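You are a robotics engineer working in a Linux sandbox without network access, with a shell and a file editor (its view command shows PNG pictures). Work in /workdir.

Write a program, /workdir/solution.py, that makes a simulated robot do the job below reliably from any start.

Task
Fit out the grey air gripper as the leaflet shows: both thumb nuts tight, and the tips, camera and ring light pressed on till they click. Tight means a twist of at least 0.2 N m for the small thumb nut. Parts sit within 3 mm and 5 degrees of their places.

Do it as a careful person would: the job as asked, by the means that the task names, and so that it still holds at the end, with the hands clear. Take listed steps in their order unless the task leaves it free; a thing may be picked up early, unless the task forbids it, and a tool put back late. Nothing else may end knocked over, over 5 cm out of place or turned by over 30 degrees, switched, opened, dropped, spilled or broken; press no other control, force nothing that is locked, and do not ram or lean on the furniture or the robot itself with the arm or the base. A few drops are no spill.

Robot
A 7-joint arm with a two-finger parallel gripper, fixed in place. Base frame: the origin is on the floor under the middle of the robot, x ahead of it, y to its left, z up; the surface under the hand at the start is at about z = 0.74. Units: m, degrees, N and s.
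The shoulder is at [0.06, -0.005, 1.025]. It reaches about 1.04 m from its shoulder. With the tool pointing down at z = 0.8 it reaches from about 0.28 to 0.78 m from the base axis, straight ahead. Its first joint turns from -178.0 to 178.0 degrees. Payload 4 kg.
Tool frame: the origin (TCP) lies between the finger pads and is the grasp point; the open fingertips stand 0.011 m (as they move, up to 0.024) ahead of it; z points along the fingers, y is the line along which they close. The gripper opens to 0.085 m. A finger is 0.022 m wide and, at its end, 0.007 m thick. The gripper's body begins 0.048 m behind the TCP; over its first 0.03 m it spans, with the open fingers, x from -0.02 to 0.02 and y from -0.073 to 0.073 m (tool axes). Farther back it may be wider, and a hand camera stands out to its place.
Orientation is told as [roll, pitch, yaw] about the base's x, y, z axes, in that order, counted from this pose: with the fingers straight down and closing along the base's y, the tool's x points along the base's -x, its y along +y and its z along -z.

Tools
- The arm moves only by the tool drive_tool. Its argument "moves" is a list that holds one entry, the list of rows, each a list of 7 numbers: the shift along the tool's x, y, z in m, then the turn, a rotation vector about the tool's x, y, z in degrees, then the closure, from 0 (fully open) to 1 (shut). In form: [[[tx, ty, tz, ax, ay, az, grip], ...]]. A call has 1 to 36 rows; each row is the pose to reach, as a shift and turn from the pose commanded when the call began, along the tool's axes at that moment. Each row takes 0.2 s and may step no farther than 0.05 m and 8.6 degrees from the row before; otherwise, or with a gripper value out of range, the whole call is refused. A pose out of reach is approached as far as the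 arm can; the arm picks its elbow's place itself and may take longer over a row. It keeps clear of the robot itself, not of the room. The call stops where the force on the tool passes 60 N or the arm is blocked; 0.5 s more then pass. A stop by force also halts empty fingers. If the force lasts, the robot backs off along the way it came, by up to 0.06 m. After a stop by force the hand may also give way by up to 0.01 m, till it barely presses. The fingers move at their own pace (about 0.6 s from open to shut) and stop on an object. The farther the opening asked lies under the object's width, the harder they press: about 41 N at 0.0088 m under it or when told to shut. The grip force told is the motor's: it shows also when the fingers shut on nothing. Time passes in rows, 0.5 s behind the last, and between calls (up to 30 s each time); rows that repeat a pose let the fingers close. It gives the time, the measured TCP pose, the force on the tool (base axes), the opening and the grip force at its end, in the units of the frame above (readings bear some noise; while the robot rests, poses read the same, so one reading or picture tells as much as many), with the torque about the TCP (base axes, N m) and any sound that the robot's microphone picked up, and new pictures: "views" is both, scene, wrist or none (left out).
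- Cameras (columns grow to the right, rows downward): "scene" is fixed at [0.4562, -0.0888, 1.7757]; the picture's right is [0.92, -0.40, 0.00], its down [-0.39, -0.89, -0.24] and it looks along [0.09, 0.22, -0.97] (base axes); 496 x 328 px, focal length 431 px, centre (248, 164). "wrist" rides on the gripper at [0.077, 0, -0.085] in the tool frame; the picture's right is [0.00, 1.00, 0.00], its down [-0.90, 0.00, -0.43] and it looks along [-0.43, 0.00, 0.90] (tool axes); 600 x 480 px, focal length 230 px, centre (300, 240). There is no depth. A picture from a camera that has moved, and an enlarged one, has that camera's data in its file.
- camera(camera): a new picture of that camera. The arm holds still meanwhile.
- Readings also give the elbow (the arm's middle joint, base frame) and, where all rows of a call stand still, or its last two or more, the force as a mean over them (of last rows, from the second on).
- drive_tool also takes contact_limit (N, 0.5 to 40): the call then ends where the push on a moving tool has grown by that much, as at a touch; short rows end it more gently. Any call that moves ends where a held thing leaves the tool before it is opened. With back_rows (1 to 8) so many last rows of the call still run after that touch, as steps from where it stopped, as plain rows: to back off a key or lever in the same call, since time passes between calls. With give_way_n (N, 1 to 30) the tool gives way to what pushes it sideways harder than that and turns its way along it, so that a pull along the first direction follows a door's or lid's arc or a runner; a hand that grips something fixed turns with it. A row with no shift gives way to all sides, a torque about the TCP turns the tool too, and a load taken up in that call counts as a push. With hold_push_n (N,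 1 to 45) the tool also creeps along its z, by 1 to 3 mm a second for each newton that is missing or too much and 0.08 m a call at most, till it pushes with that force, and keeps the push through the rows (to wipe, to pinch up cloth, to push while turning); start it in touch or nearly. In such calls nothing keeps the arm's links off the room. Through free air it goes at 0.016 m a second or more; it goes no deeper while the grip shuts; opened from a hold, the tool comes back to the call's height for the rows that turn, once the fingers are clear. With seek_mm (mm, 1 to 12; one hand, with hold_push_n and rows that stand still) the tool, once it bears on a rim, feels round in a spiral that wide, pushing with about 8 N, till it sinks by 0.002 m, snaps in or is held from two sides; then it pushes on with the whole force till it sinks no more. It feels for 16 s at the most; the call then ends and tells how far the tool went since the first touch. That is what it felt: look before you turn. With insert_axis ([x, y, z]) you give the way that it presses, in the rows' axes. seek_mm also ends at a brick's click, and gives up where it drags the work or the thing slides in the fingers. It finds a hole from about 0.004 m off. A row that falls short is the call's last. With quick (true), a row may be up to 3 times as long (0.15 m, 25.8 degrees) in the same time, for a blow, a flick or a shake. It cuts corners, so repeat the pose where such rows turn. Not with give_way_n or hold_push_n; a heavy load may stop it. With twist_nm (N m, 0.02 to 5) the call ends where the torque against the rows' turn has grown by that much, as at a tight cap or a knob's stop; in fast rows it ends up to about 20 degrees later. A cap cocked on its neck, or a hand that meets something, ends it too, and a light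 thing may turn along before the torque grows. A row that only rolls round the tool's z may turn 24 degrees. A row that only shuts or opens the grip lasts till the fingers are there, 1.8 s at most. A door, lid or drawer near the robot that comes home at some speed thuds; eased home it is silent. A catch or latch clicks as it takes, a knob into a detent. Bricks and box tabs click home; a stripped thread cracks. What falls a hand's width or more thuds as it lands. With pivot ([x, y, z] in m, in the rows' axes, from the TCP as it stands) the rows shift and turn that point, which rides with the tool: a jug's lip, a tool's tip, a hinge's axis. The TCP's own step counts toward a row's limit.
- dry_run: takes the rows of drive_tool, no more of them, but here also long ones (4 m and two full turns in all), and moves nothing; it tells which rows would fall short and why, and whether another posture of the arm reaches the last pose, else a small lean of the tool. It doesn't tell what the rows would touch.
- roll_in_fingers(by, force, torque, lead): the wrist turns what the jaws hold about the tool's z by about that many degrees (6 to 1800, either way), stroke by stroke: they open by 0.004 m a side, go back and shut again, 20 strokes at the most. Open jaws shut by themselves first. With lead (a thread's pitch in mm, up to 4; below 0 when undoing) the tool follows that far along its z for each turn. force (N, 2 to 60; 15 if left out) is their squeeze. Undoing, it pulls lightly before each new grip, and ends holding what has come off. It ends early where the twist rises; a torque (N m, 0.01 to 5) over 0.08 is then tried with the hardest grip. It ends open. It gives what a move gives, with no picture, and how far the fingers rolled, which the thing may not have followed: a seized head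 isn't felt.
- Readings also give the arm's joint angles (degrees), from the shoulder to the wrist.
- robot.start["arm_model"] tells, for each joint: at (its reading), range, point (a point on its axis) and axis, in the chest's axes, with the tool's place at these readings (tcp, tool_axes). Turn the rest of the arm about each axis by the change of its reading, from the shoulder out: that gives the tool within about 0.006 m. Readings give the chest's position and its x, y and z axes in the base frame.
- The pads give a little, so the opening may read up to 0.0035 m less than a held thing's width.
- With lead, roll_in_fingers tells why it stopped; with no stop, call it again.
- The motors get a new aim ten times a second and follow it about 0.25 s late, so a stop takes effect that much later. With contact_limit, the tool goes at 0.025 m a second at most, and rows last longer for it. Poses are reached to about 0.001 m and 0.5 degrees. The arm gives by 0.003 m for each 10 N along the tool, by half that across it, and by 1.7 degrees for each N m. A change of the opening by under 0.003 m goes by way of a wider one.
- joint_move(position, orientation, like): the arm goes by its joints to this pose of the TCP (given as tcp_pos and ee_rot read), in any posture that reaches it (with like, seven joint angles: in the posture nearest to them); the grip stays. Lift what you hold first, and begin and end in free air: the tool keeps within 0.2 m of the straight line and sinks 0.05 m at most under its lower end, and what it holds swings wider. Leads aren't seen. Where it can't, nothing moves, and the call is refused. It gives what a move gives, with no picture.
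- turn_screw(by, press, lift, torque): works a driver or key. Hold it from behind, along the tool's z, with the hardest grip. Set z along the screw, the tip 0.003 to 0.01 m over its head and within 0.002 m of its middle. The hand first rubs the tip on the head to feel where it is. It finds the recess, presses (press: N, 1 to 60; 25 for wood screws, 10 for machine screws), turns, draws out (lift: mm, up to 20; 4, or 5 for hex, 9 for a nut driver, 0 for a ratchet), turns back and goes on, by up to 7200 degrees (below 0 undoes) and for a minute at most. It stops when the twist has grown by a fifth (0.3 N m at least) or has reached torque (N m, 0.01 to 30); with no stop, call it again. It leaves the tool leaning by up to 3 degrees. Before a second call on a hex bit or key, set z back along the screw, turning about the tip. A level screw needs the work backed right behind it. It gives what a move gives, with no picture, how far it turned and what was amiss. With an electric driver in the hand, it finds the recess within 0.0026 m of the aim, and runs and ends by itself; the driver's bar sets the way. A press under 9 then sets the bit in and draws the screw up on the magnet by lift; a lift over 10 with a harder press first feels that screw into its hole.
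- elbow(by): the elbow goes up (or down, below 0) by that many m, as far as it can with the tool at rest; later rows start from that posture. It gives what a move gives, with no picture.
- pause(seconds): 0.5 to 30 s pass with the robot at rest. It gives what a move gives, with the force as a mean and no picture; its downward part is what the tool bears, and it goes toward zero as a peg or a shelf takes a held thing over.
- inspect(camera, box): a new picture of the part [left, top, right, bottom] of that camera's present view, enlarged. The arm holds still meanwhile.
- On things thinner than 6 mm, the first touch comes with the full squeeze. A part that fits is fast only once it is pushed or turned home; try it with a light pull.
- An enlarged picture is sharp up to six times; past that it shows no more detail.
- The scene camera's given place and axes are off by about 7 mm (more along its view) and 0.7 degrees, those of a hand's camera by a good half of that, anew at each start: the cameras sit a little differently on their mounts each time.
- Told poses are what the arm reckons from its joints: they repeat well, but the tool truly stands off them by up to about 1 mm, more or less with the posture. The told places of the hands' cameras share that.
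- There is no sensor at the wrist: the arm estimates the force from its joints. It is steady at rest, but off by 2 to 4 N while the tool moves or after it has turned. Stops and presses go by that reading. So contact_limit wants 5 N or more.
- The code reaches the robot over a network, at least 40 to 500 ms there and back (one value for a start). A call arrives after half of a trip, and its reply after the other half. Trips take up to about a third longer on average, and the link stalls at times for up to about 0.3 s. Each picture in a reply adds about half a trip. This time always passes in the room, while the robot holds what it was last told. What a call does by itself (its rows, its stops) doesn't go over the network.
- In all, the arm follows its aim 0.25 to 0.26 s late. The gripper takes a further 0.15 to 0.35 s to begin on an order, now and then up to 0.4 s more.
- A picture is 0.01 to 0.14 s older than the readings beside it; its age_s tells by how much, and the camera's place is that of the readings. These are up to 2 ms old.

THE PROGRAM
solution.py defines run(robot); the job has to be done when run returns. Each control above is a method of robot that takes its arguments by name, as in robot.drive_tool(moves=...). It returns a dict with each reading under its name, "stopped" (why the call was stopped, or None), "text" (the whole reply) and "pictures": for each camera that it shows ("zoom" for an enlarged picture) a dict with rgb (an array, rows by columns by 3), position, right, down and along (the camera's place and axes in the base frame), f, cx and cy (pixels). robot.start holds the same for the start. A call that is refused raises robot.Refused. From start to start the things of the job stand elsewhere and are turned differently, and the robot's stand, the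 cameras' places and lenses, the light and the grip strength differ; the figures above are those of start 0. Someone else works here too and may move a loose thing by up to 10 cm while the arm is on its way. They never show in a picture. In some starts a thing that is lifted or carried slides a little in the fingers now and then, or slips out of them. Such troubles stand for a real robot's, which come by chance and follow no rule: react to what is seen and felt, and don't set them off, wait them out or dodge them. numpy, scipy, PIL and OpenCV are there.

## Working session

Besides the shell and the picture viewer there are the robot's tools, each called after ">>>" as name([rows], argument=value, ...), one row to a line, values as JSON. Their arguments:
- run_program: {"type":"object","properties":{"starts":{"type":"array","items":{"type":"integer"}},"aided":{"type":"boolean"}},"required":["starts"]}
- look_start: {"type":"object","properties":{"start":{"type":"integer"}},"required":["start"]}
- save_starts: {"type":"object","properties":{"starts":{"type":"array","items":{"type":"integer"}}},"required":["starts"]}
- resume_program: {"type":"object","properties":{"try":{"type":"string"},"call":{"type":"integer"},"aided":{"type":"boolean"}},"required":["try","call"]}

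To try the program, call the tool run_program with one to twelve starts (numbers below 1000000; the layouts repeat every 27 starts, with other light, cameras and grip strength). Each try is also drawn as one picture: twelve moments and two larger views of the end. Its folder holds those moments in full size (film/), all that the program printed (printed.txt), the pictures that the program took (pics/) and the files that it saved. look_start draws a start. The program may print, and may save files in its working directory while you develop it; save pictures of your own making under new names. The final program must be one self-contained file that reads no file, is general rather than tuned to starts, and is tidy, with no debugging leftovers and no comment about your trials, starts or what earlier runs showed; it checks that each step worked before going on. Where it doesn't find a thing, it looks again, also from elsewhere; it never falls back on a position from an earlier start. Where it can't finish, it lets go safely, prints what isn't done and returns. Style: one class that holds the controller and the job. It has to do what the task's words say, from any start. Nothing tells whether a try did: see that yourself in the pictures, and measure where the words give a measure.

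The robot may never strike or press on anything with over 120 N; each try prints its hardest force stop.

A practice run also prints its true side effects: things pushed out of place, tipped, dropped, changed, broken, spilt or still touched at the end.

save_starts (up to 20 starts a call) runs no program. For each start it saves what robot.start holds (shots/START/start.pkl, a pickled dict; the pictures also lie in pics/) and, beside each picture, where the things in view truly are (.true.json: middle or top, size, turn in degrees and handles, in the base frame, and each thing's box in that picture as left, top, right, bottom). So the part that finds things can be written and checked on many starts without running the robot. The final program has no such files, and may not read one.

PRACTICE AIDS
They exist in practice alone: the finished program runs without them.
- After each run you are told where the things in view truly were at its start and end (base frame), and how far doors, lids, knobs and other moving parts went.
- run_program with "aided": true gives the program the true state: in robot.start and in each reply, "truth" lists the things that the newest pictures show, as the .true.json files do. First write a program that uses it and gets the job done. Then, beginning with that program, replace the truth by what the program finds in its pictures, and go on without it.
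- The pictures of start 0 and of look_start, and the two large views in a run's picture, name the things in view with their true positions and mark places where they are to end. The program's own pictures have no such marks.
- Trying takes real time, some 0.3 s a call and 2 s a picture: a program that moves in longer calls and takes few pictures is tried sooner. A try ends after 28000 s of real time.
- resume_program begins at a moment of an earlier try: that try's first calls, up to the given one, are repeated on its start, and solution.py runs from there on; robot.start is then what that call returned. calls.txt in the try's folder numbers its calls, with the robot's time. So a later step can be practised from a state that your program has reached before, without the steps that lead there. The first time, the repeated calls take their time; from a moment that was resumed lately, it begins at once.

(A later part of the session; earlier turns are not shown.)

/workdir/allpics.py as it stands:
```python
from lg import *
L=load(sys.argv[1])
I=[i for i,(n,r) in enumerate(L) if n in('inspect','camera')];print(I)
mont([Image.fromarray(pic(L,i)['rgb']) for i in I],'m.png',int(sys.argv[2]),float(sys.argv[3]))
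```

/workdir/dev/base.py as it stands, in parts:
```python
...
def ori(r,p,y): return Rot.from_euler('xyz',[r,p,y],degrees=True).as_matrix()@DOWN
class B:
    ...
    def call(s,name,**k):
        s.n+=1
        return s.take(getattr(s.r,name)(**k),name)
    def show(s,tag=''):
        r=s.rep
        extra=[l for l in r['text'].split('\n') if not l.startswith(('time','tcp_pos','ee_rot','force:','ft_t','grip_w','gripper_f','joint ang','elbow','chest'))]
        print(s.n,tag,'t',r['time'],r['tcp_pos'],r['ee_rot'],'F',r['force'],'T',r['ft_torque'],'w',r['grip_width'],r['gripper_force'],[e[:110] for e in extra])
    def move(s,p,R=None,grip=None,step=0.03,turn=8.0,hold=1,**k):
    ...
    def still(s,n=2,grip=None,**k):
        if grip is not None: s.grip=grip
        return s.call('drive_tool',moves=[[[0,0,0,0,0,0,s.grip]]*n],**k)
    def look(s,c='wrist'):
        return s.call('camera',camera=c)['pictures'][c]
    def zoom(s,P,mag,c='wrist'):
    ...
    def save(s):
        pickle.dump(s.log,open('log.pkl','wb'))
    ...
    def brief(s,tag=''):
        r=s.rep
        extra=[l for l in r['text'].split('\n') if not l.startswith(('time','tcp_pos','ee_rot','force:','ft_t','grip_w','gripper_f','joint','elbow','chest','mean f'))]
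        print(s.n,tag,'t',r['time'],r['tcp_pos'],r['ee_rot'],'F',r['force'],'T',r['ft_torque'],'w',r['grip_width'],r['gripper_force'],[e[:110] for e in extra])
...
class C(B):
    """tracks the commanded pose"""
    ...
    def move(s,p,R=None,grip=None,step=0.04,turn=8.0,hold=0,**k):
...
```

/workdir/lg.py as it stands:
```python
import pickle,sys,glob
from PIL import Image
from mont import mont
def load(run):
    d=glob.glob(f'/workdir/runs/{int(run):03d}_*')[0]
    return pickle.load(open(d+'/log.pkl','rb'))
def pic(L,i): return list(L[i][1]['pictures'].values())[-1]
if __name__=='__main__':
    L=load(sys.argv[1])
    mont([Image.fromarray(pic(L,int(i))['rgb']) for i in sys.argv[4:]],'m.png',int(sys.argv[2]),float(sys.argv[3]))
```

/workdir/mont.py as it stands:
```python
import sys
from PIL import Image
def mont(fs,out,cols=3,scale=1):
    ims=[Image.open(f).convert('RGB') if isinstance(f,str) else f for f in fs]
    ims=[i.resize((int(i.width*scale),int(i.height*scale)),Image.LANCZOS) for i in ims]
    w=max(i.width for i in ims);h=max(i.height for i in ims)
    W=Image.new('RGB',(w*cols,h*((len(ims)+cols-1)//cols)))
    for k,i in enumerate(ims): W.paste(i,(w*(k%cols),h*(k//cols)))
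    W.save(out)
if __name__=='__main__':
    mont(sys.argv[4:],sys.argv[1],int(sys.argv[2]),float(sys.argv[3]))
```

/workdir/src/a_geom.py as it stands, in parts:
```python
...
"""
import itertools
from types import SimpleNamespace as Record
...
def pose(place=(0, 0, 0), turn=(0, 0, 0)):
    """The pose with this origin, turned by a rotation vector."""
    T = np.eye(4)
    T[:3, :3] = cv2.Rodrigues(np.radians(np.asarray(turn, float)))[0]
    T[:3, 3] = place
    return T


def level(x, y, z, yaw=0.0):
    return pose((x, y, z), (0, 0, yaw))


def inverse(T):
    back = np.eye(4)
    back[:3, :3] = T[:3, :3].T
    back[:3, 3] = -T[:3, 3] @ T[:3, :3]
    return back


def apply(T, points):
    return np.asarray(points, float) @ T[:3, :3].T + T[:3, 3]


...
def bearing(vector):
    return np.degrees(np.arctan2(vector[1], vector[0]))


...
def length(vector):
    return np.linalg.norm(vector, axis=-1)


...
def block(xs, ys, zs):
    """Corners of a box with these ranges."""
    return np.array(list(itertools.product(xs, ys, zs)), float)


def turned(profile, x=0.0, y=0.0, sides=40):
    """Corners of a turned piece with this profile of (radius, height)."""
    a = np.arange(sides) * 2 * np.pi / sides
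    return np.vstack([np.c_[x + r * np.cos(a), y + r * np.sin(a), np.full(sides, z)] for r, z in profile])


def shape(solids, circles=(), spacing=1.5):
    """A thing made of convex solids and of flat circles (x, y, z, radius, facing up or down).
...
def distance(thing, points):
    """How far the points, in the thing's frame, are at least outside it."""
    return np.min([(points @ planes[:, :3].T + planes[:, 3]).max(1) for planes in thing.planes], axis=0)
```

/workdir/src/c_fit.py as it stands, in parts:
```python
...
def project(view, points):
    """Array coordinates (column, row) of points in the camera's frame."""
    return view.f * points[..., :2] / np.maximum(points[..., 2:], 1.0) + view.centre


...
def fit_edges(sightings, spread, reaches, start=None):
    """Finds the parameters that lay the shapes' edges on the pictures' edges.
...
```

```bash
cd /workdir; head -c -1800 runs/007*/printed.txt | sed 's/, /,/g; s/\b0\././g'; python3 allpics.py 7 6 0.5
```

```text
2 stroke t 69.5 [.6498,-.0159,.8787] [-.1,-.2,31.8] F [-.7,-1.5,1.6] T [-.25,.44,.04] w .0252 24.8 []
3 stroke t 71.8 [.6501,-.0158,.88] [-.1,.2,84.5] F [.2,.2,.3] T [.02,-.23,.25] w .0343 .0 ['stopped in row 4: the torque grew by the amount asked; the commanded pose is now the measured one']
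5 stroke t 79.7 [.6505,-.015,.8794] [.3,.5,142.1] F [-.4,1.5,.7] T [-.16,-.13,.35] w .034 .1 ['stopped in row 4: the torque grew by the amount asked; the commanded pose is now the measured one']
6 stroke t 83.9 [.65,-.0151,.8803] [.0,-.5,-101.9] F [-.4,-.2,-1.4] T [.07,.1,-.27] w .026 28.5 ['stopped in row 7: the torque grew by the amount asked; the commanded pose is now the measured one']
8 stroke t 94.9 [.6499,-.0154,.8799] [.0,-.6,-102.3] F [-.9,.4,2.1] T [-.09,.0,-.02] w .0252 23.4 []
11 stroke t 111.0 [.65,-.0156,.8792] [-.1,-.5,-102.3] F [-3.0,-2.8,3.4] T [.4,-.3,.12] w .0252 24.2 []
14 stroke t 128.2 [.6498,-.0158,.8789] [.1,-.4,-102.4] F [-2.3,-.8,5.5] T [.19,.28,.12] w .0257 24.2 []
17 stroke t 143.9 [.6501,-.0149,.8782] [.1,-.3,-101.7] F [.6,-1.1,5.4] T [.32,.13,-.09] w .0252 23.0 []
19 stroke t 154.4 [.6499,-.0159,.8776] [.0,-.7,-102.0] F [-1.9,.6,4.0] T [-.08,-.03,.21] w .0252 22.9 []
20 stroke t 159.6 [.6497,-.0167,.8781] [.0,-.7,-101.6] F [-3.7,-1.3,7.2] T [.06,.06,-.04] w .0252 24.0 []
21 stroke t 165.0 [.6498,-.0159,.878] [.0,-.4,-101.5] F [-.8,-.3,4.5] T [-.06,.22,.0] w .0252 24.0 []
22 stroke t 170.2 [.6498,-.016,.8779] [.0,-.8,-101.5] F [-2.7,-1.0,6.3] T [.17,.01,.02] w .0252 24.3 []
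23 stroke t 175.8 [.6503,-.0154,.8819] [.0,-.5,-101.1] F [-2.4,3.6,10.7] T [-.41,.03,.11] w .0192 1.3 []
24 stroke t 181.2 [.6506,-.0168,.8819] [-.1,-.5,-101.6] F [.9,-3.0,11.2] T [.19,.56,.13] w .0192 .9 []
25 stroke t 187.0 [.6506,-.0193,.8819] [-.1,-.5,-101.6] F [-2.5,-2.5,12.1] T [-.25,.34,.24] w .0184 .4 []
26  t 188.0 [.6506,-.0192,.8819] [.0,-.6,-101.5] F [-2.2,-2.3,12.6] T [-.21,.32,.19] w .0184 .7 []
27 open t 189.6 [.651,-.0195,.8817] [-.1,-.7,-101.3] F [.0,1.6,.2] T [-.33,.25,.28] w .0343 .1 []
[([.65,-.016,.85],-162.0,0,[.843,.858]),([.54,.188,.747],-49.0,0,[.74,.755])]
29  t 194.4 [.6074,.0214,.8746] [1.4,-3.7,123.4] F [-2.8,5.0,2.9] T [-.33,-.25,.33] w .0343 .3 ['stops so far: 1','stopped in row 18: the arm was blocked (hand on something outside); the commanded pose is now the measured one']
30 shut t 195.7 [.6062,.0188,.8732] [1.9,-4.4,122.6] F [.2,2.7,-.1] T [-.38,.13,.16] w .0 33.4 ['stops so far: 1']
31 slow t 200.1 [.6065,.0188,.8732] [4.9,-.8,65.6] F [-.3,-.2,-.7] T [-.22,.06,-.22] w .0 32.4 ['stops so far: 1']
32 open t 201.3 [.6064,.0187,.8732] [4.9,-.8,65.6] F [-.5,.1,-1.2] T [-.18,.04,-.25] w .034 .0 ['stops so far: 1']
[([.65,-.016,.85],-161.0,0,[.843,.858]),([.54,.188,.747],-49.0,0,[.74,.755])]
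34 roll t 203.7 [.6065,.0187,.8732] [4.9,-.8,65.6] F [-.3,-.2,-1.2] T [-.11,.08,-.23] w .0 33.0 ['stops so far: 1','fingers rolled: .0','strokes: 0','stopped: the jaws are shut,and hold nothing']
[([.65,-.016,.85],-161.0,0,[.843,.858]),([.54,.188,.747],-49.0,0,[.74,.755])]
40 tip t 210.4 [.6188,-.1937,.7714] [.0,.3,90.0] F [-.1,-1.8,-1.7] T [.19,.07,-.17] w .0148 40.7 ['stops so far: 1']
43 seat .9205 t 214.5 [.6499,.0287,.9352] [.0,.2,90.1] F [-.8,-2.0,.4] T [.09,-.14,-.15] w .0148 41.0 ['stops so far: 1']
[([.714,-.039,.753],-61.0,0,[.74,.766]),([.65,.029,.917],126.0,0,[.904,.93])]
45 touch t 217.2 [.6503,.0285,.9258] [.0,.3,90.1] F [-.4,1.8,.1] T [-.15,-.15,.18] w .0148 40.5 ['stops so far: 1','stopped in row 10: the force on the tool changed by as much as was asked; the commanded pose now lies on the r']
46 push t 218.3 [.6503,.0285,.9258] [.0,.3,90.1] F [-.8,1.4,2.3] T [-.08,-.1,.17] w .0148 40.5 ['stops so far: 1']
47 push t 219.5 [.6503,.0285,.9257] [.0,.2,90.1] F [-2.3,1.2,5.2] T [-.04,-.16,.16] w .0148 41.0 ['stops so far: 1']
48 push t 220.7 [.6503,.0285,.9254] [-.1,.2,90.1] F [-2.5,.8,7.7] T [.01,-.07,.2] w .0148 40.9 ['stops so far: 1']
49 push t 221.8 [.6502,.0285,.9242] [-.1,.2,90.1] F [-4.1,1.5,10.4] T [-.04,-.2,.22] w .0148 41.3 ['stops so far: 1']
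50 push t 223.0 [.6503,.0285,.9212] [-.1,.2,90.1] F [-2.1,1.3,7.8] T [.07,-.1,.2] w .0148 41.1 ['heard: snap','stops so far: 1']
51 push t 224.1 [.6503,.0284,.9207] [-.1,.2,90.1] F [-2.7,1.0,8.7] T [.1,-.1,.1] w .0148 40.7 ['stops so far: 1']
52 push t 225.3 [.6503,.0284,.9207] [-.2,.2,90.1] F [-3.7,1.1,11.8] T [.08,-.06,.07] w .0148 41.2 ['stops so far: 1']
[([.714,-.039,.753],-61.0,0,[.74,.766]),([.65,.029,.903],126.0,0,[.89,.916])]
54 open t 227.3 [.6503,.0285,.9207] [.0,.3,90.1] F [-2.0,1.7,-.1] T [-.02,-.22,.08] w .0248 .1 ['stops so far: 1']
[([.714,-.039,.753],-61.0,0,[.74,.766]),([.65,.029,.903],126.0,0,[.89,.916])]
60 camera t 236.6 [.4455,.341,.7765] [.2,.1,141.0] F [-1.0,.9,1.1] T [.01,-.24,.37] w .0287 40.7 ['stops so far: 1']
63 seat .8308 t 241.7 [.5878,.0501,.8438] [.2,.0,179.9] F [-.6,.6,-.3] T [-.05,-.07,.35] w .0287 40.9 ['stops so far: 1']
[([.589,.05,.835],90.0,0,[.807,.862])]
65 touch t 244.6 [.587,.0504,.8317] [.3,.0,179.9] F [-.3,-1.1,-.3] T [.29,.08,.02] w .0287 40.9 ['heard: snap','stops so far: 1','stopped in row 11: the force on the tool changed by as much as was asked; the commanded pose now lies on the r']
66 push t 245.7 [.587,.0504,.8317] [.2,.0,179.9] F [-2.9,-.5,2.8] T [.28,.14,.01] w .0287 40.7 ['stops so far: 1']
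67 push t 246.9 [.587,.0504,.8317] [.2,.0,179.9] F [-3.6,-.2,6.1] T [.28,.25,-.03] w .0287 40.9 ['stops so far: 1']
68 push t 248.1 [.587,.0504,.8317] [.2,.0,179.9] F [-5.1,-.3,9.5] T [.27,.25,-.01] w .0287 40.9 ['stops so far: 1']
69 push t 249.2 [.587,.0504,.8317] [.2,.0,179.9] F [-6.3,-.3,13.0] T [.25,.29,.02] w .0287 40.8 ['stops so far: 1']
70 push t 250.4 [.587,.0504,.8317] [.2,.0,179.9] F [-8.2,-.4,16.4] T [.23,.24,.02] w .0287 40.3 ['stops so far: 1']
71 push t 251.6 [.587,.0503,.8317] [.2,.0,179.9] F [-9.6,-.8,19.7] T [.28,.26,-.02] w .0287 40.7 ['stops so far: 1']
72 push t 252.7 [.587,.0503,.8317] [.2,.0,179.9] F [-11.0,-.8,23.6] T [.28,.28,-.05] w .0287 41.2 ['stops so far: 1']
[([.588,.05,.823],90.0,0,[.795,.85])]
74 open t 254.4 [.5874,.0503,.8309] [.2,.1,179.9] F [.2,.1,-.7] T [.1,.01,.01] w .0388 .0 ['stops so far: 1']
[([.588,.05,.823],9[28, 33, 35, 44, 53, 55, 64, 73, 75, 84, 93, 95]
```

View /workdir/m.png

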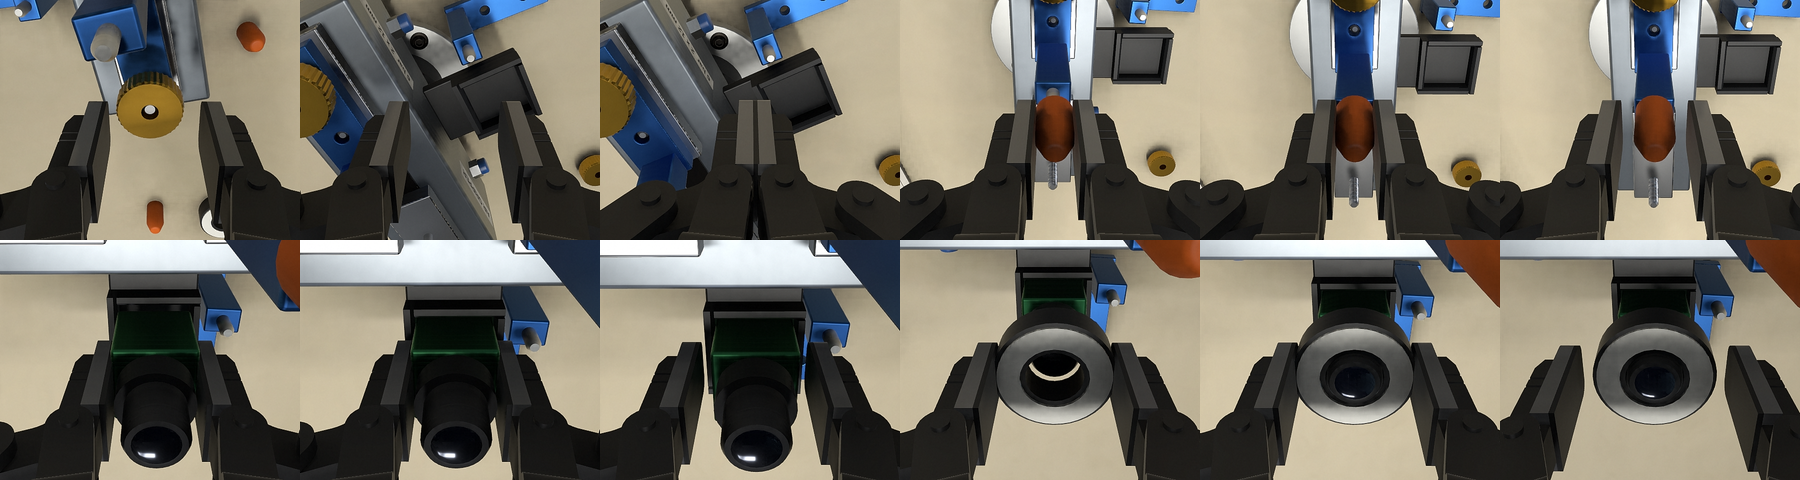

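```bash
cd /workdir
cat > src/b_models.py <<'E'

# ---------------------------------------------------------------------------- the robot

TABLE = 740.0
SHOULDER = np.array([60.0, 0.0, 1025.0])
WRIST_BEHIND, WRIST_REACH = 309.5, 722.0
FULL_OPENING = 85.2
POINTING_DOWN = np.diag([-1.0, 1.0, -1.0, 1.0])
NOMINAL_MOUNT = pose((77, 0, -85), (0, -25.5, 0)) @ level(0, 0, 0, 90)


def tip_ahead(opening):
    """How far the fingertips stand ahead of the TCP; they swing forward as they shut."""
    return np.sqrt(57.5 ** 2 - (opening / 2 - 5.7) ** 2) - 33.0


def slab(half_depth, outline):
    """Corners of a plate with this outline in y and z."""
    return np.array([(x, y, z) for x in (-half_depth, half_depth) for y, z in outline], float)


@functools.lru_cache(None)
def hand_shape(opening):
    """The gripper with its camera and the wrist, in the tool's frame."""
    h, t = opening / 2, tip_ahead(opening)
    swing = np.radians(46 * (1 - opening / FULL_OPENING) - 7)
    ky, kz = 30.6 + 31.7 * np.cos(swing), -83.5 + 31.7 * np.sin(swing)
    side = [np.array([(s * x, y, t - z) for s in (1, -1) for y in (h, h + 7.5) for x, z in ((9, 0), (11, 2), (11, 38))]),
            slab(7.5, [(h + 7, t - 13), (h + 12, t - 13), (h + 15, t - 18), (h + 15, t - 45), (h + 7, t - 45)]),
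            slab(14, [(h + 2, t - 38), (h + 14, t - 38), (h + 30, t - 46), (h + 32, t - 51), (ky + 6, kz + 3),
                      (ky + 5, kz - 5), (31, -92), (20, -80)]),
            slab(19.5, [(h + 2, t - 39), (h + 12, t - 39), (h + 14, t - 46), (20, -82), (7, -78)])]
    return shape(side + [piece * (1, -1, 1) for piece in side] + [
        np.vstack([block((-20, 20), (-30, 30), (-62,)), block((-30, 30), (-38, 38), (-72, -95))]),
        turned([(34, -76), (39, -92), (39, -142)], sides=12), turned([(47, -142), (47, -350)], sides=12),
        block((62, 100), (-16, 16), (-112, -74)), block((30, 82), (-48, 48), (-180, -138))], spacing=5)


# ---------------------------------------------------------------------------- the things
# The body's x runs along its jaws, and the camera's socket is on its -y side.

JAW_TOP, STUD_X, SOCKET_Y, NUT_SEAT, THREAD_PITCH = 95.0, 66.0, -62.0, 103.0, 1.0


def both_sides(solids):
    return solids + [piece * (-1, 1, 1) for piece in solids]


BODY = shape([block((-85.4, 85.4), (-25.7, 25.7), (30.7, 84.6)), turned([(43.8, 0), (43.8, 4.9)], sides=60),
              turned([(28.6, 4.9), (28.6, 30.7)]), block((-18.9, 18.9), (-81, -25.7), (49.6, 54.3)),
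              block((-19, 19), (-81, -78.4), (54.3, 64.1)), block((-19, 19), (-45.5, -42.9), (54.3, 64.1))]
             + both_sides([block((16.45, 19.05), (-81, -42.9), (54.3, 64.1)),
                           block((14.5, 81.3), (-12.4, 12.4), (84.6, JAW_TOP)),
                           turned([(2.92, JAW_TOP), (2.92, 114.6), (2, 115.9)], STUD_X),
                           turned([(2.45, JAW_TOP), (2.45, 100.2), (1.25, 101.9)], 40)]))
BODY_BULK = shape([block((-86, 86), (-26, 26), (30, 85)), turned([(45, 0), (45, 6)], sides=16),
                   turned([(29.5, 6), (29.5, 30)], sides=12), block((-19, 19), (-81, -26), (49, 55)),
                   block((-19, 19), (-81, -43), (55, 64.5)), block((-82, 82), (-13, 13), (85, JAW_TOP))]
                  + both_sides([block((63, 69), (-3, 3), (JAW_TOP, 116)), block((48, 62), (-42, -26), (39, 53))]),
                  spacing=4)
LEAFLET = shape([slab(210, [(-96.5, 0), (60, 265), (96.5, 0)])], spacing=8)

E
sed -i 's/^import itertools/import functools\nimport itertools/' src/a_geom.py
cat > src/d_see.py <<'E'

# ---------------------------------------------------------------------------- finding things in pictures


def make_view(picture, camera, screens=()):
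    """A picture with its camera's pose and what screens it: (shape, pose in the camera's frame)."""
    rgb = np.ascontiguousarray(picture["rgb"])
    return Record(rgb=rgb, smooth=cv2.GaussianBlur(rgb.astype(np.float32), (0, 0), 0.8), f=picture["f"],
                  centre=np.array([picture["cx"], picture["cy"]]) - 0.5, camera=camera, screens=list(screens))


def pixel_of(view, points):
    return project(view, apply(inverse(view.camera), points))


def point_at(view, pixel, height):
    """Where the pixel's ray meets the level plane of that height."""
    ray = view.camera[:3, :3] @ np.r_[(np.asarray(pixel) - view.centre) / view.f, 1]
    return view.camera[:3, 3] + ray * (height - view.camera[2, 3]) / min(ray[2], -1e-3)


def paint(canvas, view, solids, T, value=1, origin=(0, 0)):
    """Fills in the outlines of convex solids that have the pose T in the camera's frame."""
    for piece in solids:
        points = apply(T, piece)
        if points[:, 2].min() > 3:
            outline = cv2.convexHull(np.round((project(view, points) - origin) * 8).astype(np.int32))
            cv2.fillConvexPoly(canvas, outline, value, shift=3)
    return canvas


def covered(view, things, grow=0):
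    """The mask of the pixels under these (shape, pose in the camera's frame)."""
    canvas = np.zeros(view.rgb.shape[:2], np.uint8)
    for thing, T in things:
        paint(canvas, view, thing.solids, T)
    return cv2.dilate(canvas, np.ones((2 * grow + 1,) * 2, np.uint8)) > 0


def table_colour(view):
    """The colour of the table, which is the large warm surface in a wide picture."""
    pixels = view.smooth[::3, ::3].reshape(-1, 3)
    pixels = pixels[pixels.mean(1) > 60]
    warmth = np.log((pixels[:, 0] + 1) / (pixels[:, 2] + 1))
    return np.median(pixels[np.abs(warmth - np.percentile(warmth, 85)) < 0.05], axis=0)


def tints(view, table):
    """For each pixel, as logarithms against the table: red over green, blue over green, brightness."""
    red, green, blue = np.moveaxis(np.log(view.smooth / table + 0.03), 2, 0)
    return red - green, blue - green, (red + green + blue) / 3


def plan_view(view, values, xs, ys, height):
    """The picture's values laid out on a level grid."""
    grid = np.stack([*np.meshgrid(xs, ys), np.full((len(ys), len(xs)), height)], axis=-1)
    return cv2.remap(values.astype(np.float32), pixel_of(view, grid).astype(np.float32), None, cv2.INTER_LINEAR)


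def find_grey_thing(views, thing, heights, halo, around, radius, yaws, cell=5.0):
    """The pose on the table at which the shape best covers grey pixels and has bare table round it."""
    xs, ys = (np.arange(c - radius, c + radius, cell) for c in around[:2])
    layers = np.zeros((len(heights) + 1, len(ys), len(xs)), np.float32)
    for view in views:
        red, blue, bright = tints(view, table_colour(view))
        grey = np.where((blue - red > 0.19) | (bright < -1.0), 1.0, -1.0) * ~covered(view, view.screens, 4)
        layers += np.array([plan_view(view, grey, xs, ys, TABLE + z) for z in (*heights, 0)]) / len(views)
    half = int((length(thing.corners[:, :2]).max() + halo[1]) / cell) + 1
    flat = np.array([(x, y, 0) for y in range(-half, half + 1) for x in range(-half, half + 1)]) * cell
    cuts = [(distance(thing, flat + (0, 0, z)) < 0).reshape(2 * half + 1, -1) for z in heights]
    away = cv2.distanceTransform((~np.any(cuts, axis=0)).astype(np.uint8), cv2.DIST_L2, 3) * cell
    rim = (away > halo[0]) & (away < halo[1])
    kernels = [cut / np.sum(cuts) for cut in cuts] + [rim / -rim.sum()]
    best = (-np.inf, None)
    for yaw in yaws:
        spin = cv2.getRotationMatrix2D((half, half), -float(yaw), 1)
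        score = sum(cv2.filter2D(layer, -1, cv2.warpAffine(kernel, spin, kernel.shape), borderType=cv2.BORDER_CONSTANT)
                    for layer, kernel in zip(layers, kernels)) / 2
        row, column = np.unravel_index(score.argmax(), score.shape)
        if score[row, column] > best[0]:
            best = (score[row, column], level(xs[column], ys[row], TABLE, yaw))
    return best

E
cat > dev/t_body.py <<'E'
import sys,pickle,json,time,glob; sys.path.insert(0,'/workdir')
for f in sorted(glob.glob('/workdir/src/[a-d]_*.py')): exec(open(f).read())
from mont import mont; from PIL import Image
def toolof(r):
    T=np.eye(4);T[:3,:3]=Rotation.from_euler('xyz',r['ee_rot'],degrees=True).as_matrix();T=T@POINTING_DOWN;T[:3,3]=np.array(r['tcp_pos'])*1000;return T
out={};ims=[]
for i in range(20):
    d=pickle.load(open(f'/workdir/shots/{i}/start.pkl','rb'));T=toolof(d)
    s=d['pictures']['scene'];C=np.eye(4);C[:3]=np.c_[s['right'],s['down'],s['along'],s['position']*1000]
    H=hand_shape(85)
    vs=make_view(s,C,[(H,inverse(C)@T)]); vw=make_view(d['pictures']['wrist'],T@NOMINAL_MOUNT,[(H,inverse(NOMINAL_MOUNT))])
    t=time.time();sc,B=find_grey_thing([vs,vw],BODY_BULK,(3,52,80),(25,60),(400,0),950,range(0,360,10));t=time.time()-t
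    TT={}
    for c in ('scene','wrist'):
        for q in json.load(open(f'/workdir/shots/{i}/pics/000_{c}.true.json'))['things']:
            TT.setdefault(tuple(q['centre']),q)
    # scene-camera offset from the true boxes
    off=np.median([np.array(q['centre'])*1000-point_at(vs,np.array(q['box']).reshape(2,2).mean(0)-.5,q['centre'][2]*1000) for q in json.load(open(f'/workdir/shots/{i}/pics/000_scene.true.json'))['things'] if 'box' in q],0)
    x,sh=fit_edges([(vs,BODY,lambda x:inverse(C)@B@level(x[0],x[1],0,x[2]),())],[10,10,5],[12,8,6,4,3])
    B2=pose(off)@B@level(x[0],x[1],0,x[2])
    P=[(q['name'].split()[-1],level(*(np.array(q['centre'][:2])*1000),740,q['yaw'])) for q in TT.values()]
    out[i]=(B2,P)
    print(i,f'{sc:.2f} {t:.1f}s',B2[:2,3].round(),round(bearing(B2[:,0])),x.round(),sh.round(2),[(n,*(inverse(B2)@Q)[:2,3].round().astype(int).tolist()) for n,Q in P if distance(BODY_BULK,apply(inverse(B2)@Q,[[0,0,z] for z in(3,52)])).min()<40])
pickle.dump(out,open('/workdir/dev/layouts.pkl','wb'))
E
python3 dev/t_body.py | sed "s/, /,/g; s/'//g"
```

```text
0 0.63 1.0s [650.  50.] -90 [-4. -6.  0.] [0.87] [(finger,29,-84),(tip,90,64)]
1 0.62 1.0s [596. 100.] -91 [-0. -6. -1.] [0.8] [(tip,-30,-105),(light,105,26)]
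2 0.54 1.0s [200.  49.] -104 [13.  1. -4.] [0.34] []
3 0.58 1.0s [600. -99.] 91 [3. 4. 1.] [0.59] [(nut,83,65),(tip,-69,-72)]
4 0.50 1.0s [619. 104.] 107 [1. 8. 7.] [0.44] [(light,-89,-27)]
5 0.50 1.0s [1094.  515.] -79 [ 1. -3.  1.] [0.17] []
6 0.56 1.0s [599. 101.] -90 [ 3. -4. -0.] [0.88] [(tip,49,-46),(camera,-52,53)]
7 0.59 1.0s [648.  -1.] 89 [ 4.  0. -1.] [0.6] [(light,-118,-24)]
8 0.60 1.0s [700. 201.] 90 [-3. 11.  0.] [0.69] [(finger,15,-65),(nut,-93,38),(nut,73,61)]
9 0.57 1.0s [651.  50.] -90 [  2. -11.  -0.] [0.91] [(camera,-74,-71)]
10 0.49 1.0s [702. 102.] -90 [ 16. -14.   0.] [0.86] [(finger,126,-28),(tip,-122,-47),(nut,-46,-73)]
11 0.58 1.0s [ 612. -223.] -79 [11. -1.  1.] [0.5] [(finger,41,46),(tip,-119,-48)]
12 0.54 1.0s [701.   2.] -89 [ 6. -4.  1.] [0.88] [(nut,-113,-60),(nut,-71,45)]
13 0.69 1.0s [650.  50.] -90 [-0. -4. -0.] [0.9] [(camera,-90,-60)]
14 0.59 0.9s [649. 151.] -90 [  2. -10.  -0.] [0.84] [(finger,-36,-104),(nut,24,-111),(nut,117,47),(tip,116,-29)]
15 0.45 1.0s [ 411. -779.] -162 [ 12.   0. -32.] [0.42] []
16 0.61 1.0s [649. 100.] -90 [ 3. -2. -0.] [0.91] [(finger,106,59)]
17 0.60 1.0s [ 458. -459.] 44 [ 5.  3. -6.] [0.6] [(nut,92,62),(nut,-93,-43)]
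18 0.58 1.0s [600. -99.] 90 [ -7.   5. -10.] [0.62] [(finger,91,65),(tip,106,-7)]
19 0.59 1.0s [649. 101.] -90 [ 3. -1. -0.] [0.84] [(finger,6,-90),(tip,109,-29)]
```

```bash
cd /workdir; python3 - <<'E'
s=open('src/d_see.py').read()
s=s.replace('''def find_grey_thing(views, thing, heights, halo, around, radius, yaws, cell=5.0):
    """The pose on the table at which the shape best covers grey pixels and has bare table round it."""
''','''def find_grey_thing(views, thing, heights, halo, around, radius, yaws, widest=None, cell=5.0):
    """The score and the pose on the table at which the shape best covers grey pixels, with bare table round it.

    Grey regions over the widest size don't count.
    """
''').replace('''        layers += np.array([plan_view(view, grey, xs, ys, TABLE + z) for z in (*heights, 0)]) / len(views)
''','''        for layer, z in zip(layers, (*heights, 0)):
            plan = plan_view(view, grey, xs, ys, TABLE + z)
            if widest and z:
                disc = cv2.getStructuringElement(cv2.MORPH_ELLIPSE, (int(widest / cell),) * 2)
                plan[(cv2.morphologyEx((plan >= 0).astype(np.uint8), cv2.MORPH_OPEN, disc) > 0) & (plan > 0)] = 0
            layer += plan / len(views)
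''')
open('src/d_see.py','w').write(s)
s=open('dev/t_body.py').read()
s=s.replace("range(0,360,10))","range(0,360,10),170)").replace("""    x,sh=fit_edges([(vs,BODY,lambda x:inverse(C)@B@level(x[0],x[1],0,x[2]),())],[10,10,5],[12,8,6,4,3])
""","""    (x,sh),B=max([(fit_edges([(vs,BODY,lambda x:inverse(C)@B@level(x[0],x[1],0,x[2]),())],[10,10,5],[20,12,8,6,4,3]),B) for B in(B,B@level(0,0,0,180),B@level(0,-25,0,180))],key=lambda a:a[0][1][0])
""")
open('dev/t_body.py','w').write(s)
E
python3 dev/t_body.py | sed "s/, /,/g; s/'//g"
cat > dev/e6.py <<'E'
def run(robot):
    b=C(robot)
    s=robot.start['pictures']['scene']
    P=s['position']+s['along']*0.62
    for R,gs in ((np.array([[0,0,1],[0,-1,0],[1,0,0]]).T,(0,0.6)),(np.array([[0,-1,0],[0,0,-1],[1,0,0]]).T,(0.6,))):
        if b.n==0:
            b.call('joint_move',position=list(map(float,P+[0.1,0,0])),orientation=[0,60,180],like=[0,0,0,110,0,10,0]); b.cp,b.cR=b.p.copy(),b.R.copy()
        b.move(P+[0.1,0,0],R*1.0); b.show()
        for g in gs:
            b.still(1,g); b.zoom(P+[0.01,0,0],2.2,'scene'); b.look(); b.zoom(b.p,2.3)
    b.save()
E
cat dev/base.py dev/e6.py > solution.py
```

```text
0 0.63 1.0s [650.  50.] -90 [-4. -6.  0.] [0.87] [(finger,29,-84),(tip,90,64)]
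1 0.62 1.0s [596. 100.] -91 [-0. -6. -1.] [0.8] [(tip,-30,-105),(light,105,26)]
2 0.52 1.0s [650.  51.] -90 [ 1. -6.  0.] [0.9] [(tip,-25,-104)]
3 0.58 1.0s [600. -99.] -89 [-3. -4.  1.] [0.82] [(finger,52,-101),(nut,-83,-65)]
4 0.50 1.0s [628. 113.] -82 [-7.  3. -2.] [0.47] [(finger,-53,-121),(camera,58,-111),(light,91,29)]
5 0.44 1.0s [699.  -5.] -96 [35.  8.  4.] [0.55] [(tip,118,-34),(camera,40,-64)]
6 0.56 1.0s [599. 101.] -90 [ 3. -4. -0.] [0.88] [(tip,49,-46),(camera,-52,53)]
7 0.59 1.0s [648.  -1.] -91 [-4.  0. -1.] [0.85] [(tip,17,-99),(light,118,24)]
8 0.60 1.0s [700. 200.] -90 [  4. -11.  -0.] [0.87] [(finger,-16,65),(nut,92,-37),(nut,-73,-62)]
9 0.57 1.0s [651.  50.] -90 [  2. -11.  -0.] [0.91] [(camera,-74,-71)]
10 0.49 1.0s [701. 101.] -90 [ 17. -14.  -0.] [0.9] [(finger,125,-27),(tip,-123,-46),(nut,-47,-72)]
11 0.58 1.0s [ 601. -200.] 89 [ 13.   8. -11.] [0.65] [(finger,-53,-65),(tip,85,60),(camera,107,-61)]
12 0.53 1.0s [701.   2.] -89 [ 6. -4.  1.] [0.88] [(nut,-113,-60),(nut,-71,45)]
13 0.69 1.0s [650.  50.] -90 [-0. -4. -0.] [0.9] [(camera,-90,-60)]
14 0.59 1.1s [649. 151.] -90 [  2. -10.  -0.] [0.84] [(finger,-36,-104),(nut,24,-111),(nut,117,47),(tip,116,-29)]
15 0.44 1.0s [ 597. -100.] -89 [-21. -11.   1.] [0.81] [(nut,-44,-92)]
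16 0.61 1.1s [649. 100.] -90 [ 3. -2. -0.] [0.91] [(finger,106,59)]
17 0.59 1.1s [ 458. -459.] -136 [-5. -3. -6.] [0.84] [(nut,-93,-61),(nut,93,43),(light,48,-118)]
18 0.58 1.1s [600. -99.] -90 [  7.  -5. -10.] [0.87] [(finger,-90,-65),(tip,-106,7)]
19 0.59 1.1s [649. 101.] -90 [ 3. -1. -0.] [0.84] [(finger,6,-90),(tip,109,-29)]
```

>>> run_program(starts=[0,13,16], aided=true)

```text
start 0: the program ran to its end; ended at 24 s after 15 calls; force stops 0; side effects: none; picture: runs/008_start0/film.png
truly, at the start (base frame, m): gripper finger middle [0.683, 0.259, 0.773], turned -82.0 degrees; gripper finger middle [0.566, 0.021, 0.773], turned 177.0 degrees; small thumb nut middle [0.564, 0.263, 0.747], turned -162.0 degrees; rubber tip middle [0.714, -0.039, 0.753], turned -61.0 degrees; small thumb nut middle [0.54, 0.188, 0.747], turned -49.0 degrees; rubber tip middle [0.619, -0.194, 0.753], turned 126.0 degrees; small camera middle [0.447, 0.341, 0.767], turned 51.0 degrees; ring light middle [0.679, -0.21, 0.746], turned 17.0 degrees
truly, at the end (base frame, m): gripper finger middle [0.683, 0.259, 0.773], turned -82.0 degrees; gripper finger middle [0.566, 0.021, 0.773], turned 177.0 degrees; small thumb nut middle [0.564, 0.263, 0.747], turned -162.0 degrees; rubber tip middle [0.714, -0.039, 0.753], turned -61.0 degrees; rubber tip middle [0.619, -0.194, 0.753], turned 126.0 degrees; small camera middle [0.447, 0.341, 0.767], turned 51.0 degrees; ring light middle [0.679, -0.21, 0.746], turned 17.0 degrees
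2  t 16.8 [0.6152, 0.0463, 1.173] [-62.5, 89.7, 117.6] F [-0.2, -1.5, 2.7] T [0.22, 0.13, 0.94] w 0.0852 0.0 ["joints allow a turn about the tool's z of: [130.0, -350.0]"]
11  t 22.8 [0.6151, 0.046, 1.1725] [-89.8, -0.2, 89.8] F [0.3, -3.4, 0.5] T [0.27, -0.45, 0.72] w 0.0343 0.1 ["joints allow a turn about the tool's z of: [40.0, -360.0]"]

start 13: the program ran to its end; ended at 18 s after 15 calls; force stops 0; side effects: none; picture: runs/008_start13/film.png
truly, at the start (base frame, m): gripper finger middle [0.748, 0.217, 0.773], turned -25.0 degrees; gripper finger middle [0.448, 0.08, 0.773], turned 112.0 degrees; small thumb nut middle [0.62, 0.338, 0.747], turned -132.0 degrees; rubber tip middle [0.658, -0.08, 0.753], turned 124.0 degrees; small thumb nut middle [0.664, -0.3, 0.747], turned 104.0 degrees; rubber tip middle [0.583, -0.142, 0.753], turned -65.0 degrees; small camera middle [0.59, 0.141, 0.767], turned -64.0 degrees; ring light middle [0.72, -0.117, 0.746], turned 152.0 degrees
truly, at the end (base frame, m): gripper finger middle [0.748, 0.217, 0.773], turned -25.0 degrees; gripper finger middle [0.448, 0.08, 0.773], turned 112.0 degrees; small thumb nut middle [0.62, 0.338, 0.747], turned -132.0 degrees; rubber tip middle [0.658, -0.08, 0.753], turned 124.0 degrees; small thumb nut middle [0.664, -0.3, 0.747], turned 104.0 degrees; rubber tip middle [0.583, -0.142, 0.753], turned -65.0 degrees; small camera middle [0.59, 0.141, 0.767], turned -64.0 degrees; ring light middle [0.72, -0.117, 0.746], turned 152.0 degrees
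2  t 9.9 [0.653, -0.0015, 1.1874] [-132.5, 90.0, 47.3] F [-2.8, -1.9, -7.3] T [0.19, -1.03, 0.2] w 0.0851 0.2 ["joints allow a turn about the tool's z of: [350.0, -180.0]"]
11  t 16.5 [0.6529, -0.0019, 1.1874] [-90.1, 0.1, 89.8] F [1.0, -4.7, -6.0] T [0.12, -1.07, 0.89] w 0.0344 0.1 ["joints allow a turn about the tool's z of: [260.0, -270.0]"]

start 16: the program ran to its end; ended at 15 s after 15 calls; force stops 0; side effects: none; picture: runs/008_start16/film.png
truly, at the start (base frame, m): gripper finger middle [0.498, 0.071, 0.773], turned 99.0 degrees; gripper finger middle [0.708, -0.006, 0.773], turned -67.0 degrees; small thumb nut middle [0.615, 0.398, 0.747], turned -136.0 degrees; rubber tip middle [0.648, 0.236, 0.753], turned -5.0 degrees; small thumb nut middle [0.588, -0.194, 0.747], turned -47.0 degrees; rubber tip middle [0.579, -0.074, 0.753], turned -140.0 degrees; small camera middle [0.631, 0.295, 0.767], turned -114.0 degrees; ring light middle [0.411, -0.111, 0.746], turned -178.0 degrees
truly, at the end (base frame, m): gripper finger middle [0.708, -0.006, 0.773], turned -67.0 degrees; small thumb nut middle [0.615, 0.398, 0.747], turned -136.0 degrees; rubber tip middle [0.648, 0.236, 0.753], turned -5.0 degrees; small thumb nut middle [0.588, -0.194, 0.747], turned -47.0 degrees; rubber tip middle [0.579, -0.074, 0.753], turned -140.0 degrees; small camera middle [0.631, 0.295, 0.767], turned -114.0 degrees; ring light middle [0.411, -0.111, 0.746], turned -178.0 degrees; leaflet middle [0.92, 0.105, 0.873], turned -94.0 degrees
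2  t 7.7 [0.6031, 0.1077, 1.1406] [-90.1, 89.9, 90.2] F [-4.0, 7.2, -0.9] T [0.42, -0.2, -1.07] w 0.0853 0.0 ["joints allow a turn about the tool's z of: [0.0, -360.0]"]
11  t 13.6 [0.6027, 0.1059, 1.1402] [-89.9, -0.2, 90.2] F [-1.2, 4.2, -1.2] T [0.3, -0.42, -0.65] w 0.0344 0.1 ["joints allow a turn about the tool's z of: [0.0, -360.0]"]
```

```bash
cd /workdir; stat -c '%y %n' runs/*/log.pkl | tail -3; cat > dev/lib.py <<'E'
import sys,pickle,json,time,glob; sys.path.insert(0,'/workdir')
for f in sorted(glob.glob('/workdir/src/[a-z]_*.py')): exec(compile(open(f).read(),f,'exec'))
from mont import mont; from PIL import Image
from lg import load,pic
np.set_printoptions(precision=2,suppress=True,linewidth=170)
def toolof(r):
    T=np.eye(4);T[:3,:3]=Rotation.from_euler('xyz',r['ee_rot'],degrees=True).as_matrix();T=T@POINTING_DOWN;T[:3,3]=np.array(r['tcp_pos'])*1000;return T
def camof(s):
    C=np.eye(4);C[:3]=np.c_[s['right'],s['down'],s['along'],s['position']*1000];return C
def outline(v,thing,T,im=None,col=(255,0,255)):
    im=v.rgb.copy() if im is None else im
    for p in thing.solids:
        q=apply(T,p)
        if q[:,2].min()>3: cv2.polylines(im,[cv2.convexHull(project(v,q).round().astype(np.int32))],True,col,1)
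    return im
def lastpose(L,i):
    while 'tcp_pos' not in L[i][1]: i-=1
    return L[i][1]
E
cat > dev/t.py <<'E'
from lib import *
L=load(8);ims=[]
for i,(n,r) in enumerate(L):
    if n=='inspect' and pic(L,i)['rgb'].shape[0]==328:
        p=dict(pic(L,i));p['rgb']=(255*(cv2.resize(p['rgb'],None,fx=1.35,fy=1.35)/255)**.6).astype(np.uint8)
        for k in('f','cx','cy'):p[k]*=1.35
        v=make_view(p,camof(p));r=lastpose(L,i)
        ims.append(Image.fromarray(outline(v,hand_shape(round(r['grip_width']*1000)),inverse(v.camera)@toolof(r))))
mont(ims,'/workdir/m.png',3)
E
cd dev; python3 t.py
```

```text
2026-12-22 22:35:14.959455674 +0000 runs/008_start0/log.pkl
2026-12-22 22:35:08.466505915 +0000 runs/008_start13/log.pkl
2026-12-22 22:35:09.626505963 +0000 runs/008_start16/log.pkl
```

View /workdir/m.png

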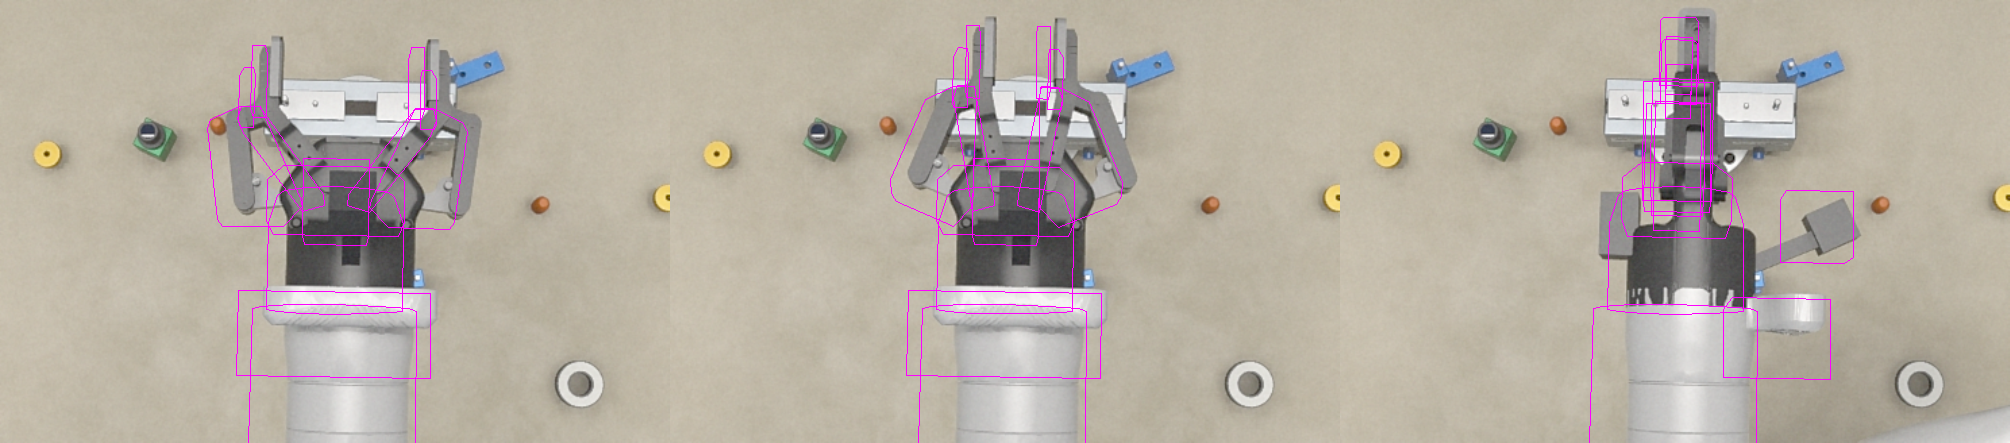

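```bash
cd /workdir; python3 - <<'E'
s=open('lg.py').read()
s=s.replace("""def load(run):
    d=glob.glob(f'/workdir/runs/{int(run):03d}_*')[0]""","""def load(run,start='*'):
    d=glob.glob(f'/workdir/runs/{int(run):03d}_start{start}')[0]""")
open('lg.py','w').write(s)
E
cat > dev/t.py <<'E'
from lib import *
ims=[]
for st,k in((0,0),(0,1),(0,2),(13,2)):
    L=load(8,st)
    i=[i for i,(n,r) in enumerate(L) if n=='inspect' and pic(L,i)['rgb'].shape[0]==328][k]
    p=pic(L,i);v=make_view(p,camof(p));r=lastpose(L,i);H=hand_shape(round(r['grip_width']*1000));T=inverse(v.camera)@toolof(r)
    dark=(v.smooth.mean(2)<95).astype(np.float32)*2-1
    best=None
    for dz in(-12,-6,0,6,12):
        T1=pose((0,0,dz))@T
        m=paint(np.zeros(dark.shape,np.uint8),v,H.solids[:10],T1).astype(np.float32)
        sc=cv2.matchTemplate(cv2.copyMakeBorder(dark,30,30,30,30,cv2.BORDER_CONSTANT),m,cv2.TM_CCORR);a,b=np.unravel_index(sc.argmax(),sc.shape)
        if dz==0: best=pose(((b-30)/v.f*T[2,3],(a-30)/v.f*T[2,3],0))@T1
    T=best
    # rectify into the tool's plane, 3 px/mm
    a,z=np.meshgrid(np.arange(-80,110,1/2.6),np.arange(35,-190,-1/2.6))
    G=np.stack([a*0,a,z],-1) if k<2 else np.stack([a,a*0,z],-1)
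    im=cv2.remap(v.rgb,project(v,apply(T,G)).astype(np.float32),None,cv2.INTER_CUBIC);im=(255*(im/255)**.6).astype(np.uint8)
    for s in H.solids:
        q=np.c_[(s[:,1 if k<2 else 0]+80)*2.6,(35-s[:,2])*2.6]
        cv2.polylines(im,[cv2.convexHull(q.round().astype(np.int32))],True,(255,0,255),1)
    for x in range(-80,110,20):
        for zz in range(20,-190,-20): cv2.circle(im,(int((x+80)*2.6),int((35-zz)*2.6)),1,(255,0,0) if x*zz==0 else(0,150,0),-1)
    ims.append(Image.fromarray(im))
mont(ims,'/workdir/m.png',4)
E
cd dev; python3 t.py
```

```text
(no output)
```

View /workdir/m.png

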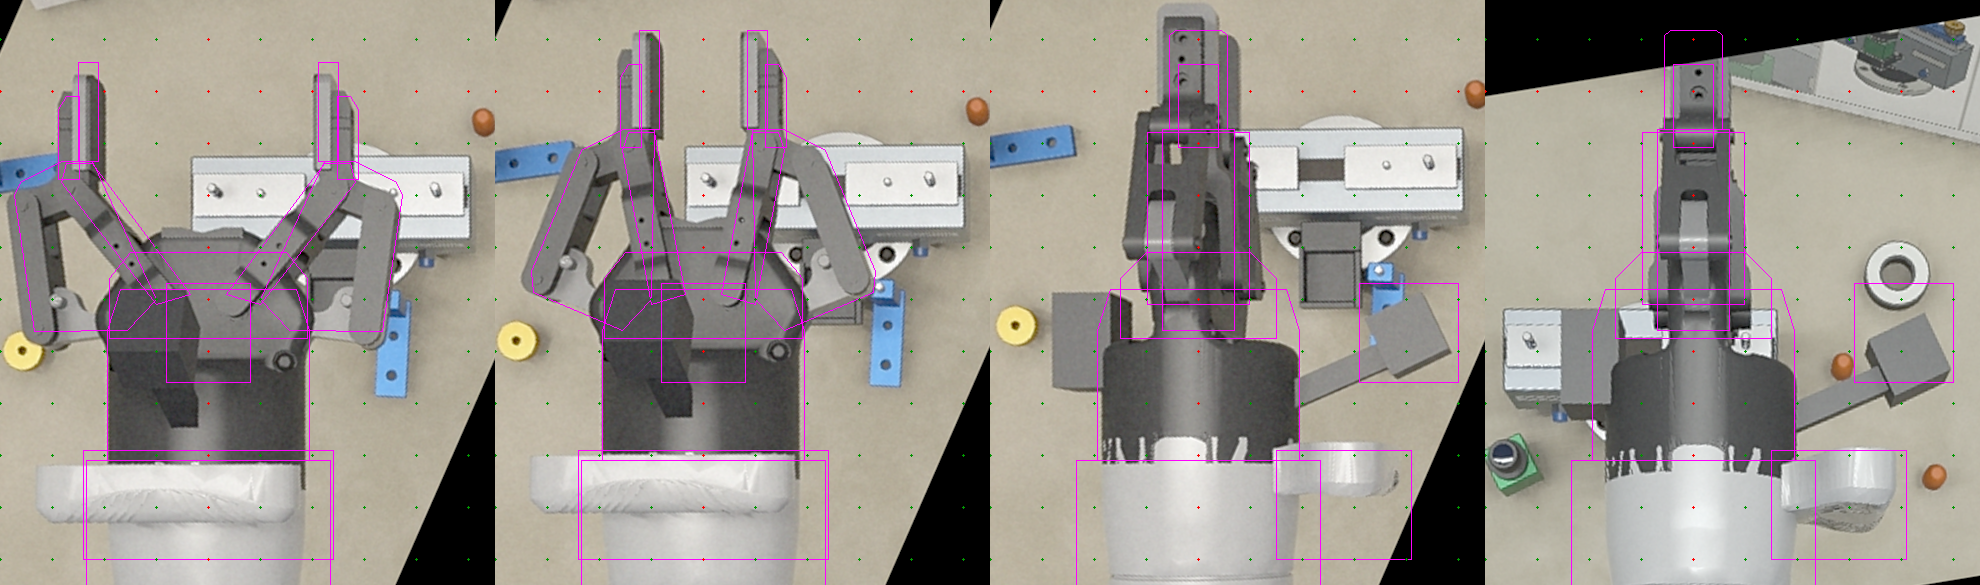

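```bash
cd /workdir; cat > dev/e7.py <<'E'
def run(robot):
    b=C(robot); b.grip=0.6
    def tr(name):
        b.zoom(b.p+b.R@[0.0,0,0.03],4); print([(t['centre'],t['yaw']) for t in b.log[-1][1]['truth'] if name in t['name']][:1])
    b.move([0.65,-0.016,0.8765],ori(0,0,34)); b.cp,b.cR=b.p.copy(),b.R.copy()
    b.move([0.65,-0.016,0.8765],ori(0,0,34))
    z=0.000311
    for k in range(6):
        rows=[]
        for j in range(3):
            rows+=[[0,0,j*z,0,0,0,0.61]]+[[0,0,j*z,0,0,-112*i/5,0.61] for i in range(1,6)]+[[0,0,j*z,0,0,-112,0.75]]+[[0,0,z*(j+i/5),0,0,-112+112*i/5,0.75] for i in range(1,6)]
        r=b.call('drive_tool',moves=[rows]); b.brief('3')
    tr('nut')
    for k in range(5):
        b.call('drive_tool',moves=[[[0,0,0,0,0,0,0.61]]+[[0,0,0,0,0,-112*i/5,0.61] for i in range(1,6)]+[[0,0,0,0,0,-112,0.75]]]); b.brief('back')
        b.call('drive_tool',moves=[[[0,0,z*i/5,0,0,112*i/5,0.75] for i in range(1,6)]]); b.brief('light'); tr('nut')
    b.call('drive_tool',moves=[[[0,0,0,0,0,0,0.61]]+[[0,0,0,0,0,-112*i/5,0.61] for i in range(1,6)]])
    b.call('roll_in_fingers',by=50,lead=1.0,torque=0.35); b.brief('roll'); tr('nut')
    b.still(1,1.0); b.brief('shut')
    b.call('drive_tool',moves=[[[0,0,0,0,0,2*i,1.0] for i in range(1,12)]],twist_nm=0.5); b.brief('slow')
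    b.still(1,0.61); b.brief('open'); tr('nut')
    b.still(1,1.0)
    for k in range(5):
        b.call('drive_tool',moves=[[[0,0,0,0,0,2*i,1.0] for i in range(1,4)]]); b.brief('force')
    b.still(1,0.61); b.brief('open'); tr('nut')
    b.save()
E
cat dev/base.py dev/e7.py > solution.py
```

```text
(no output)
```

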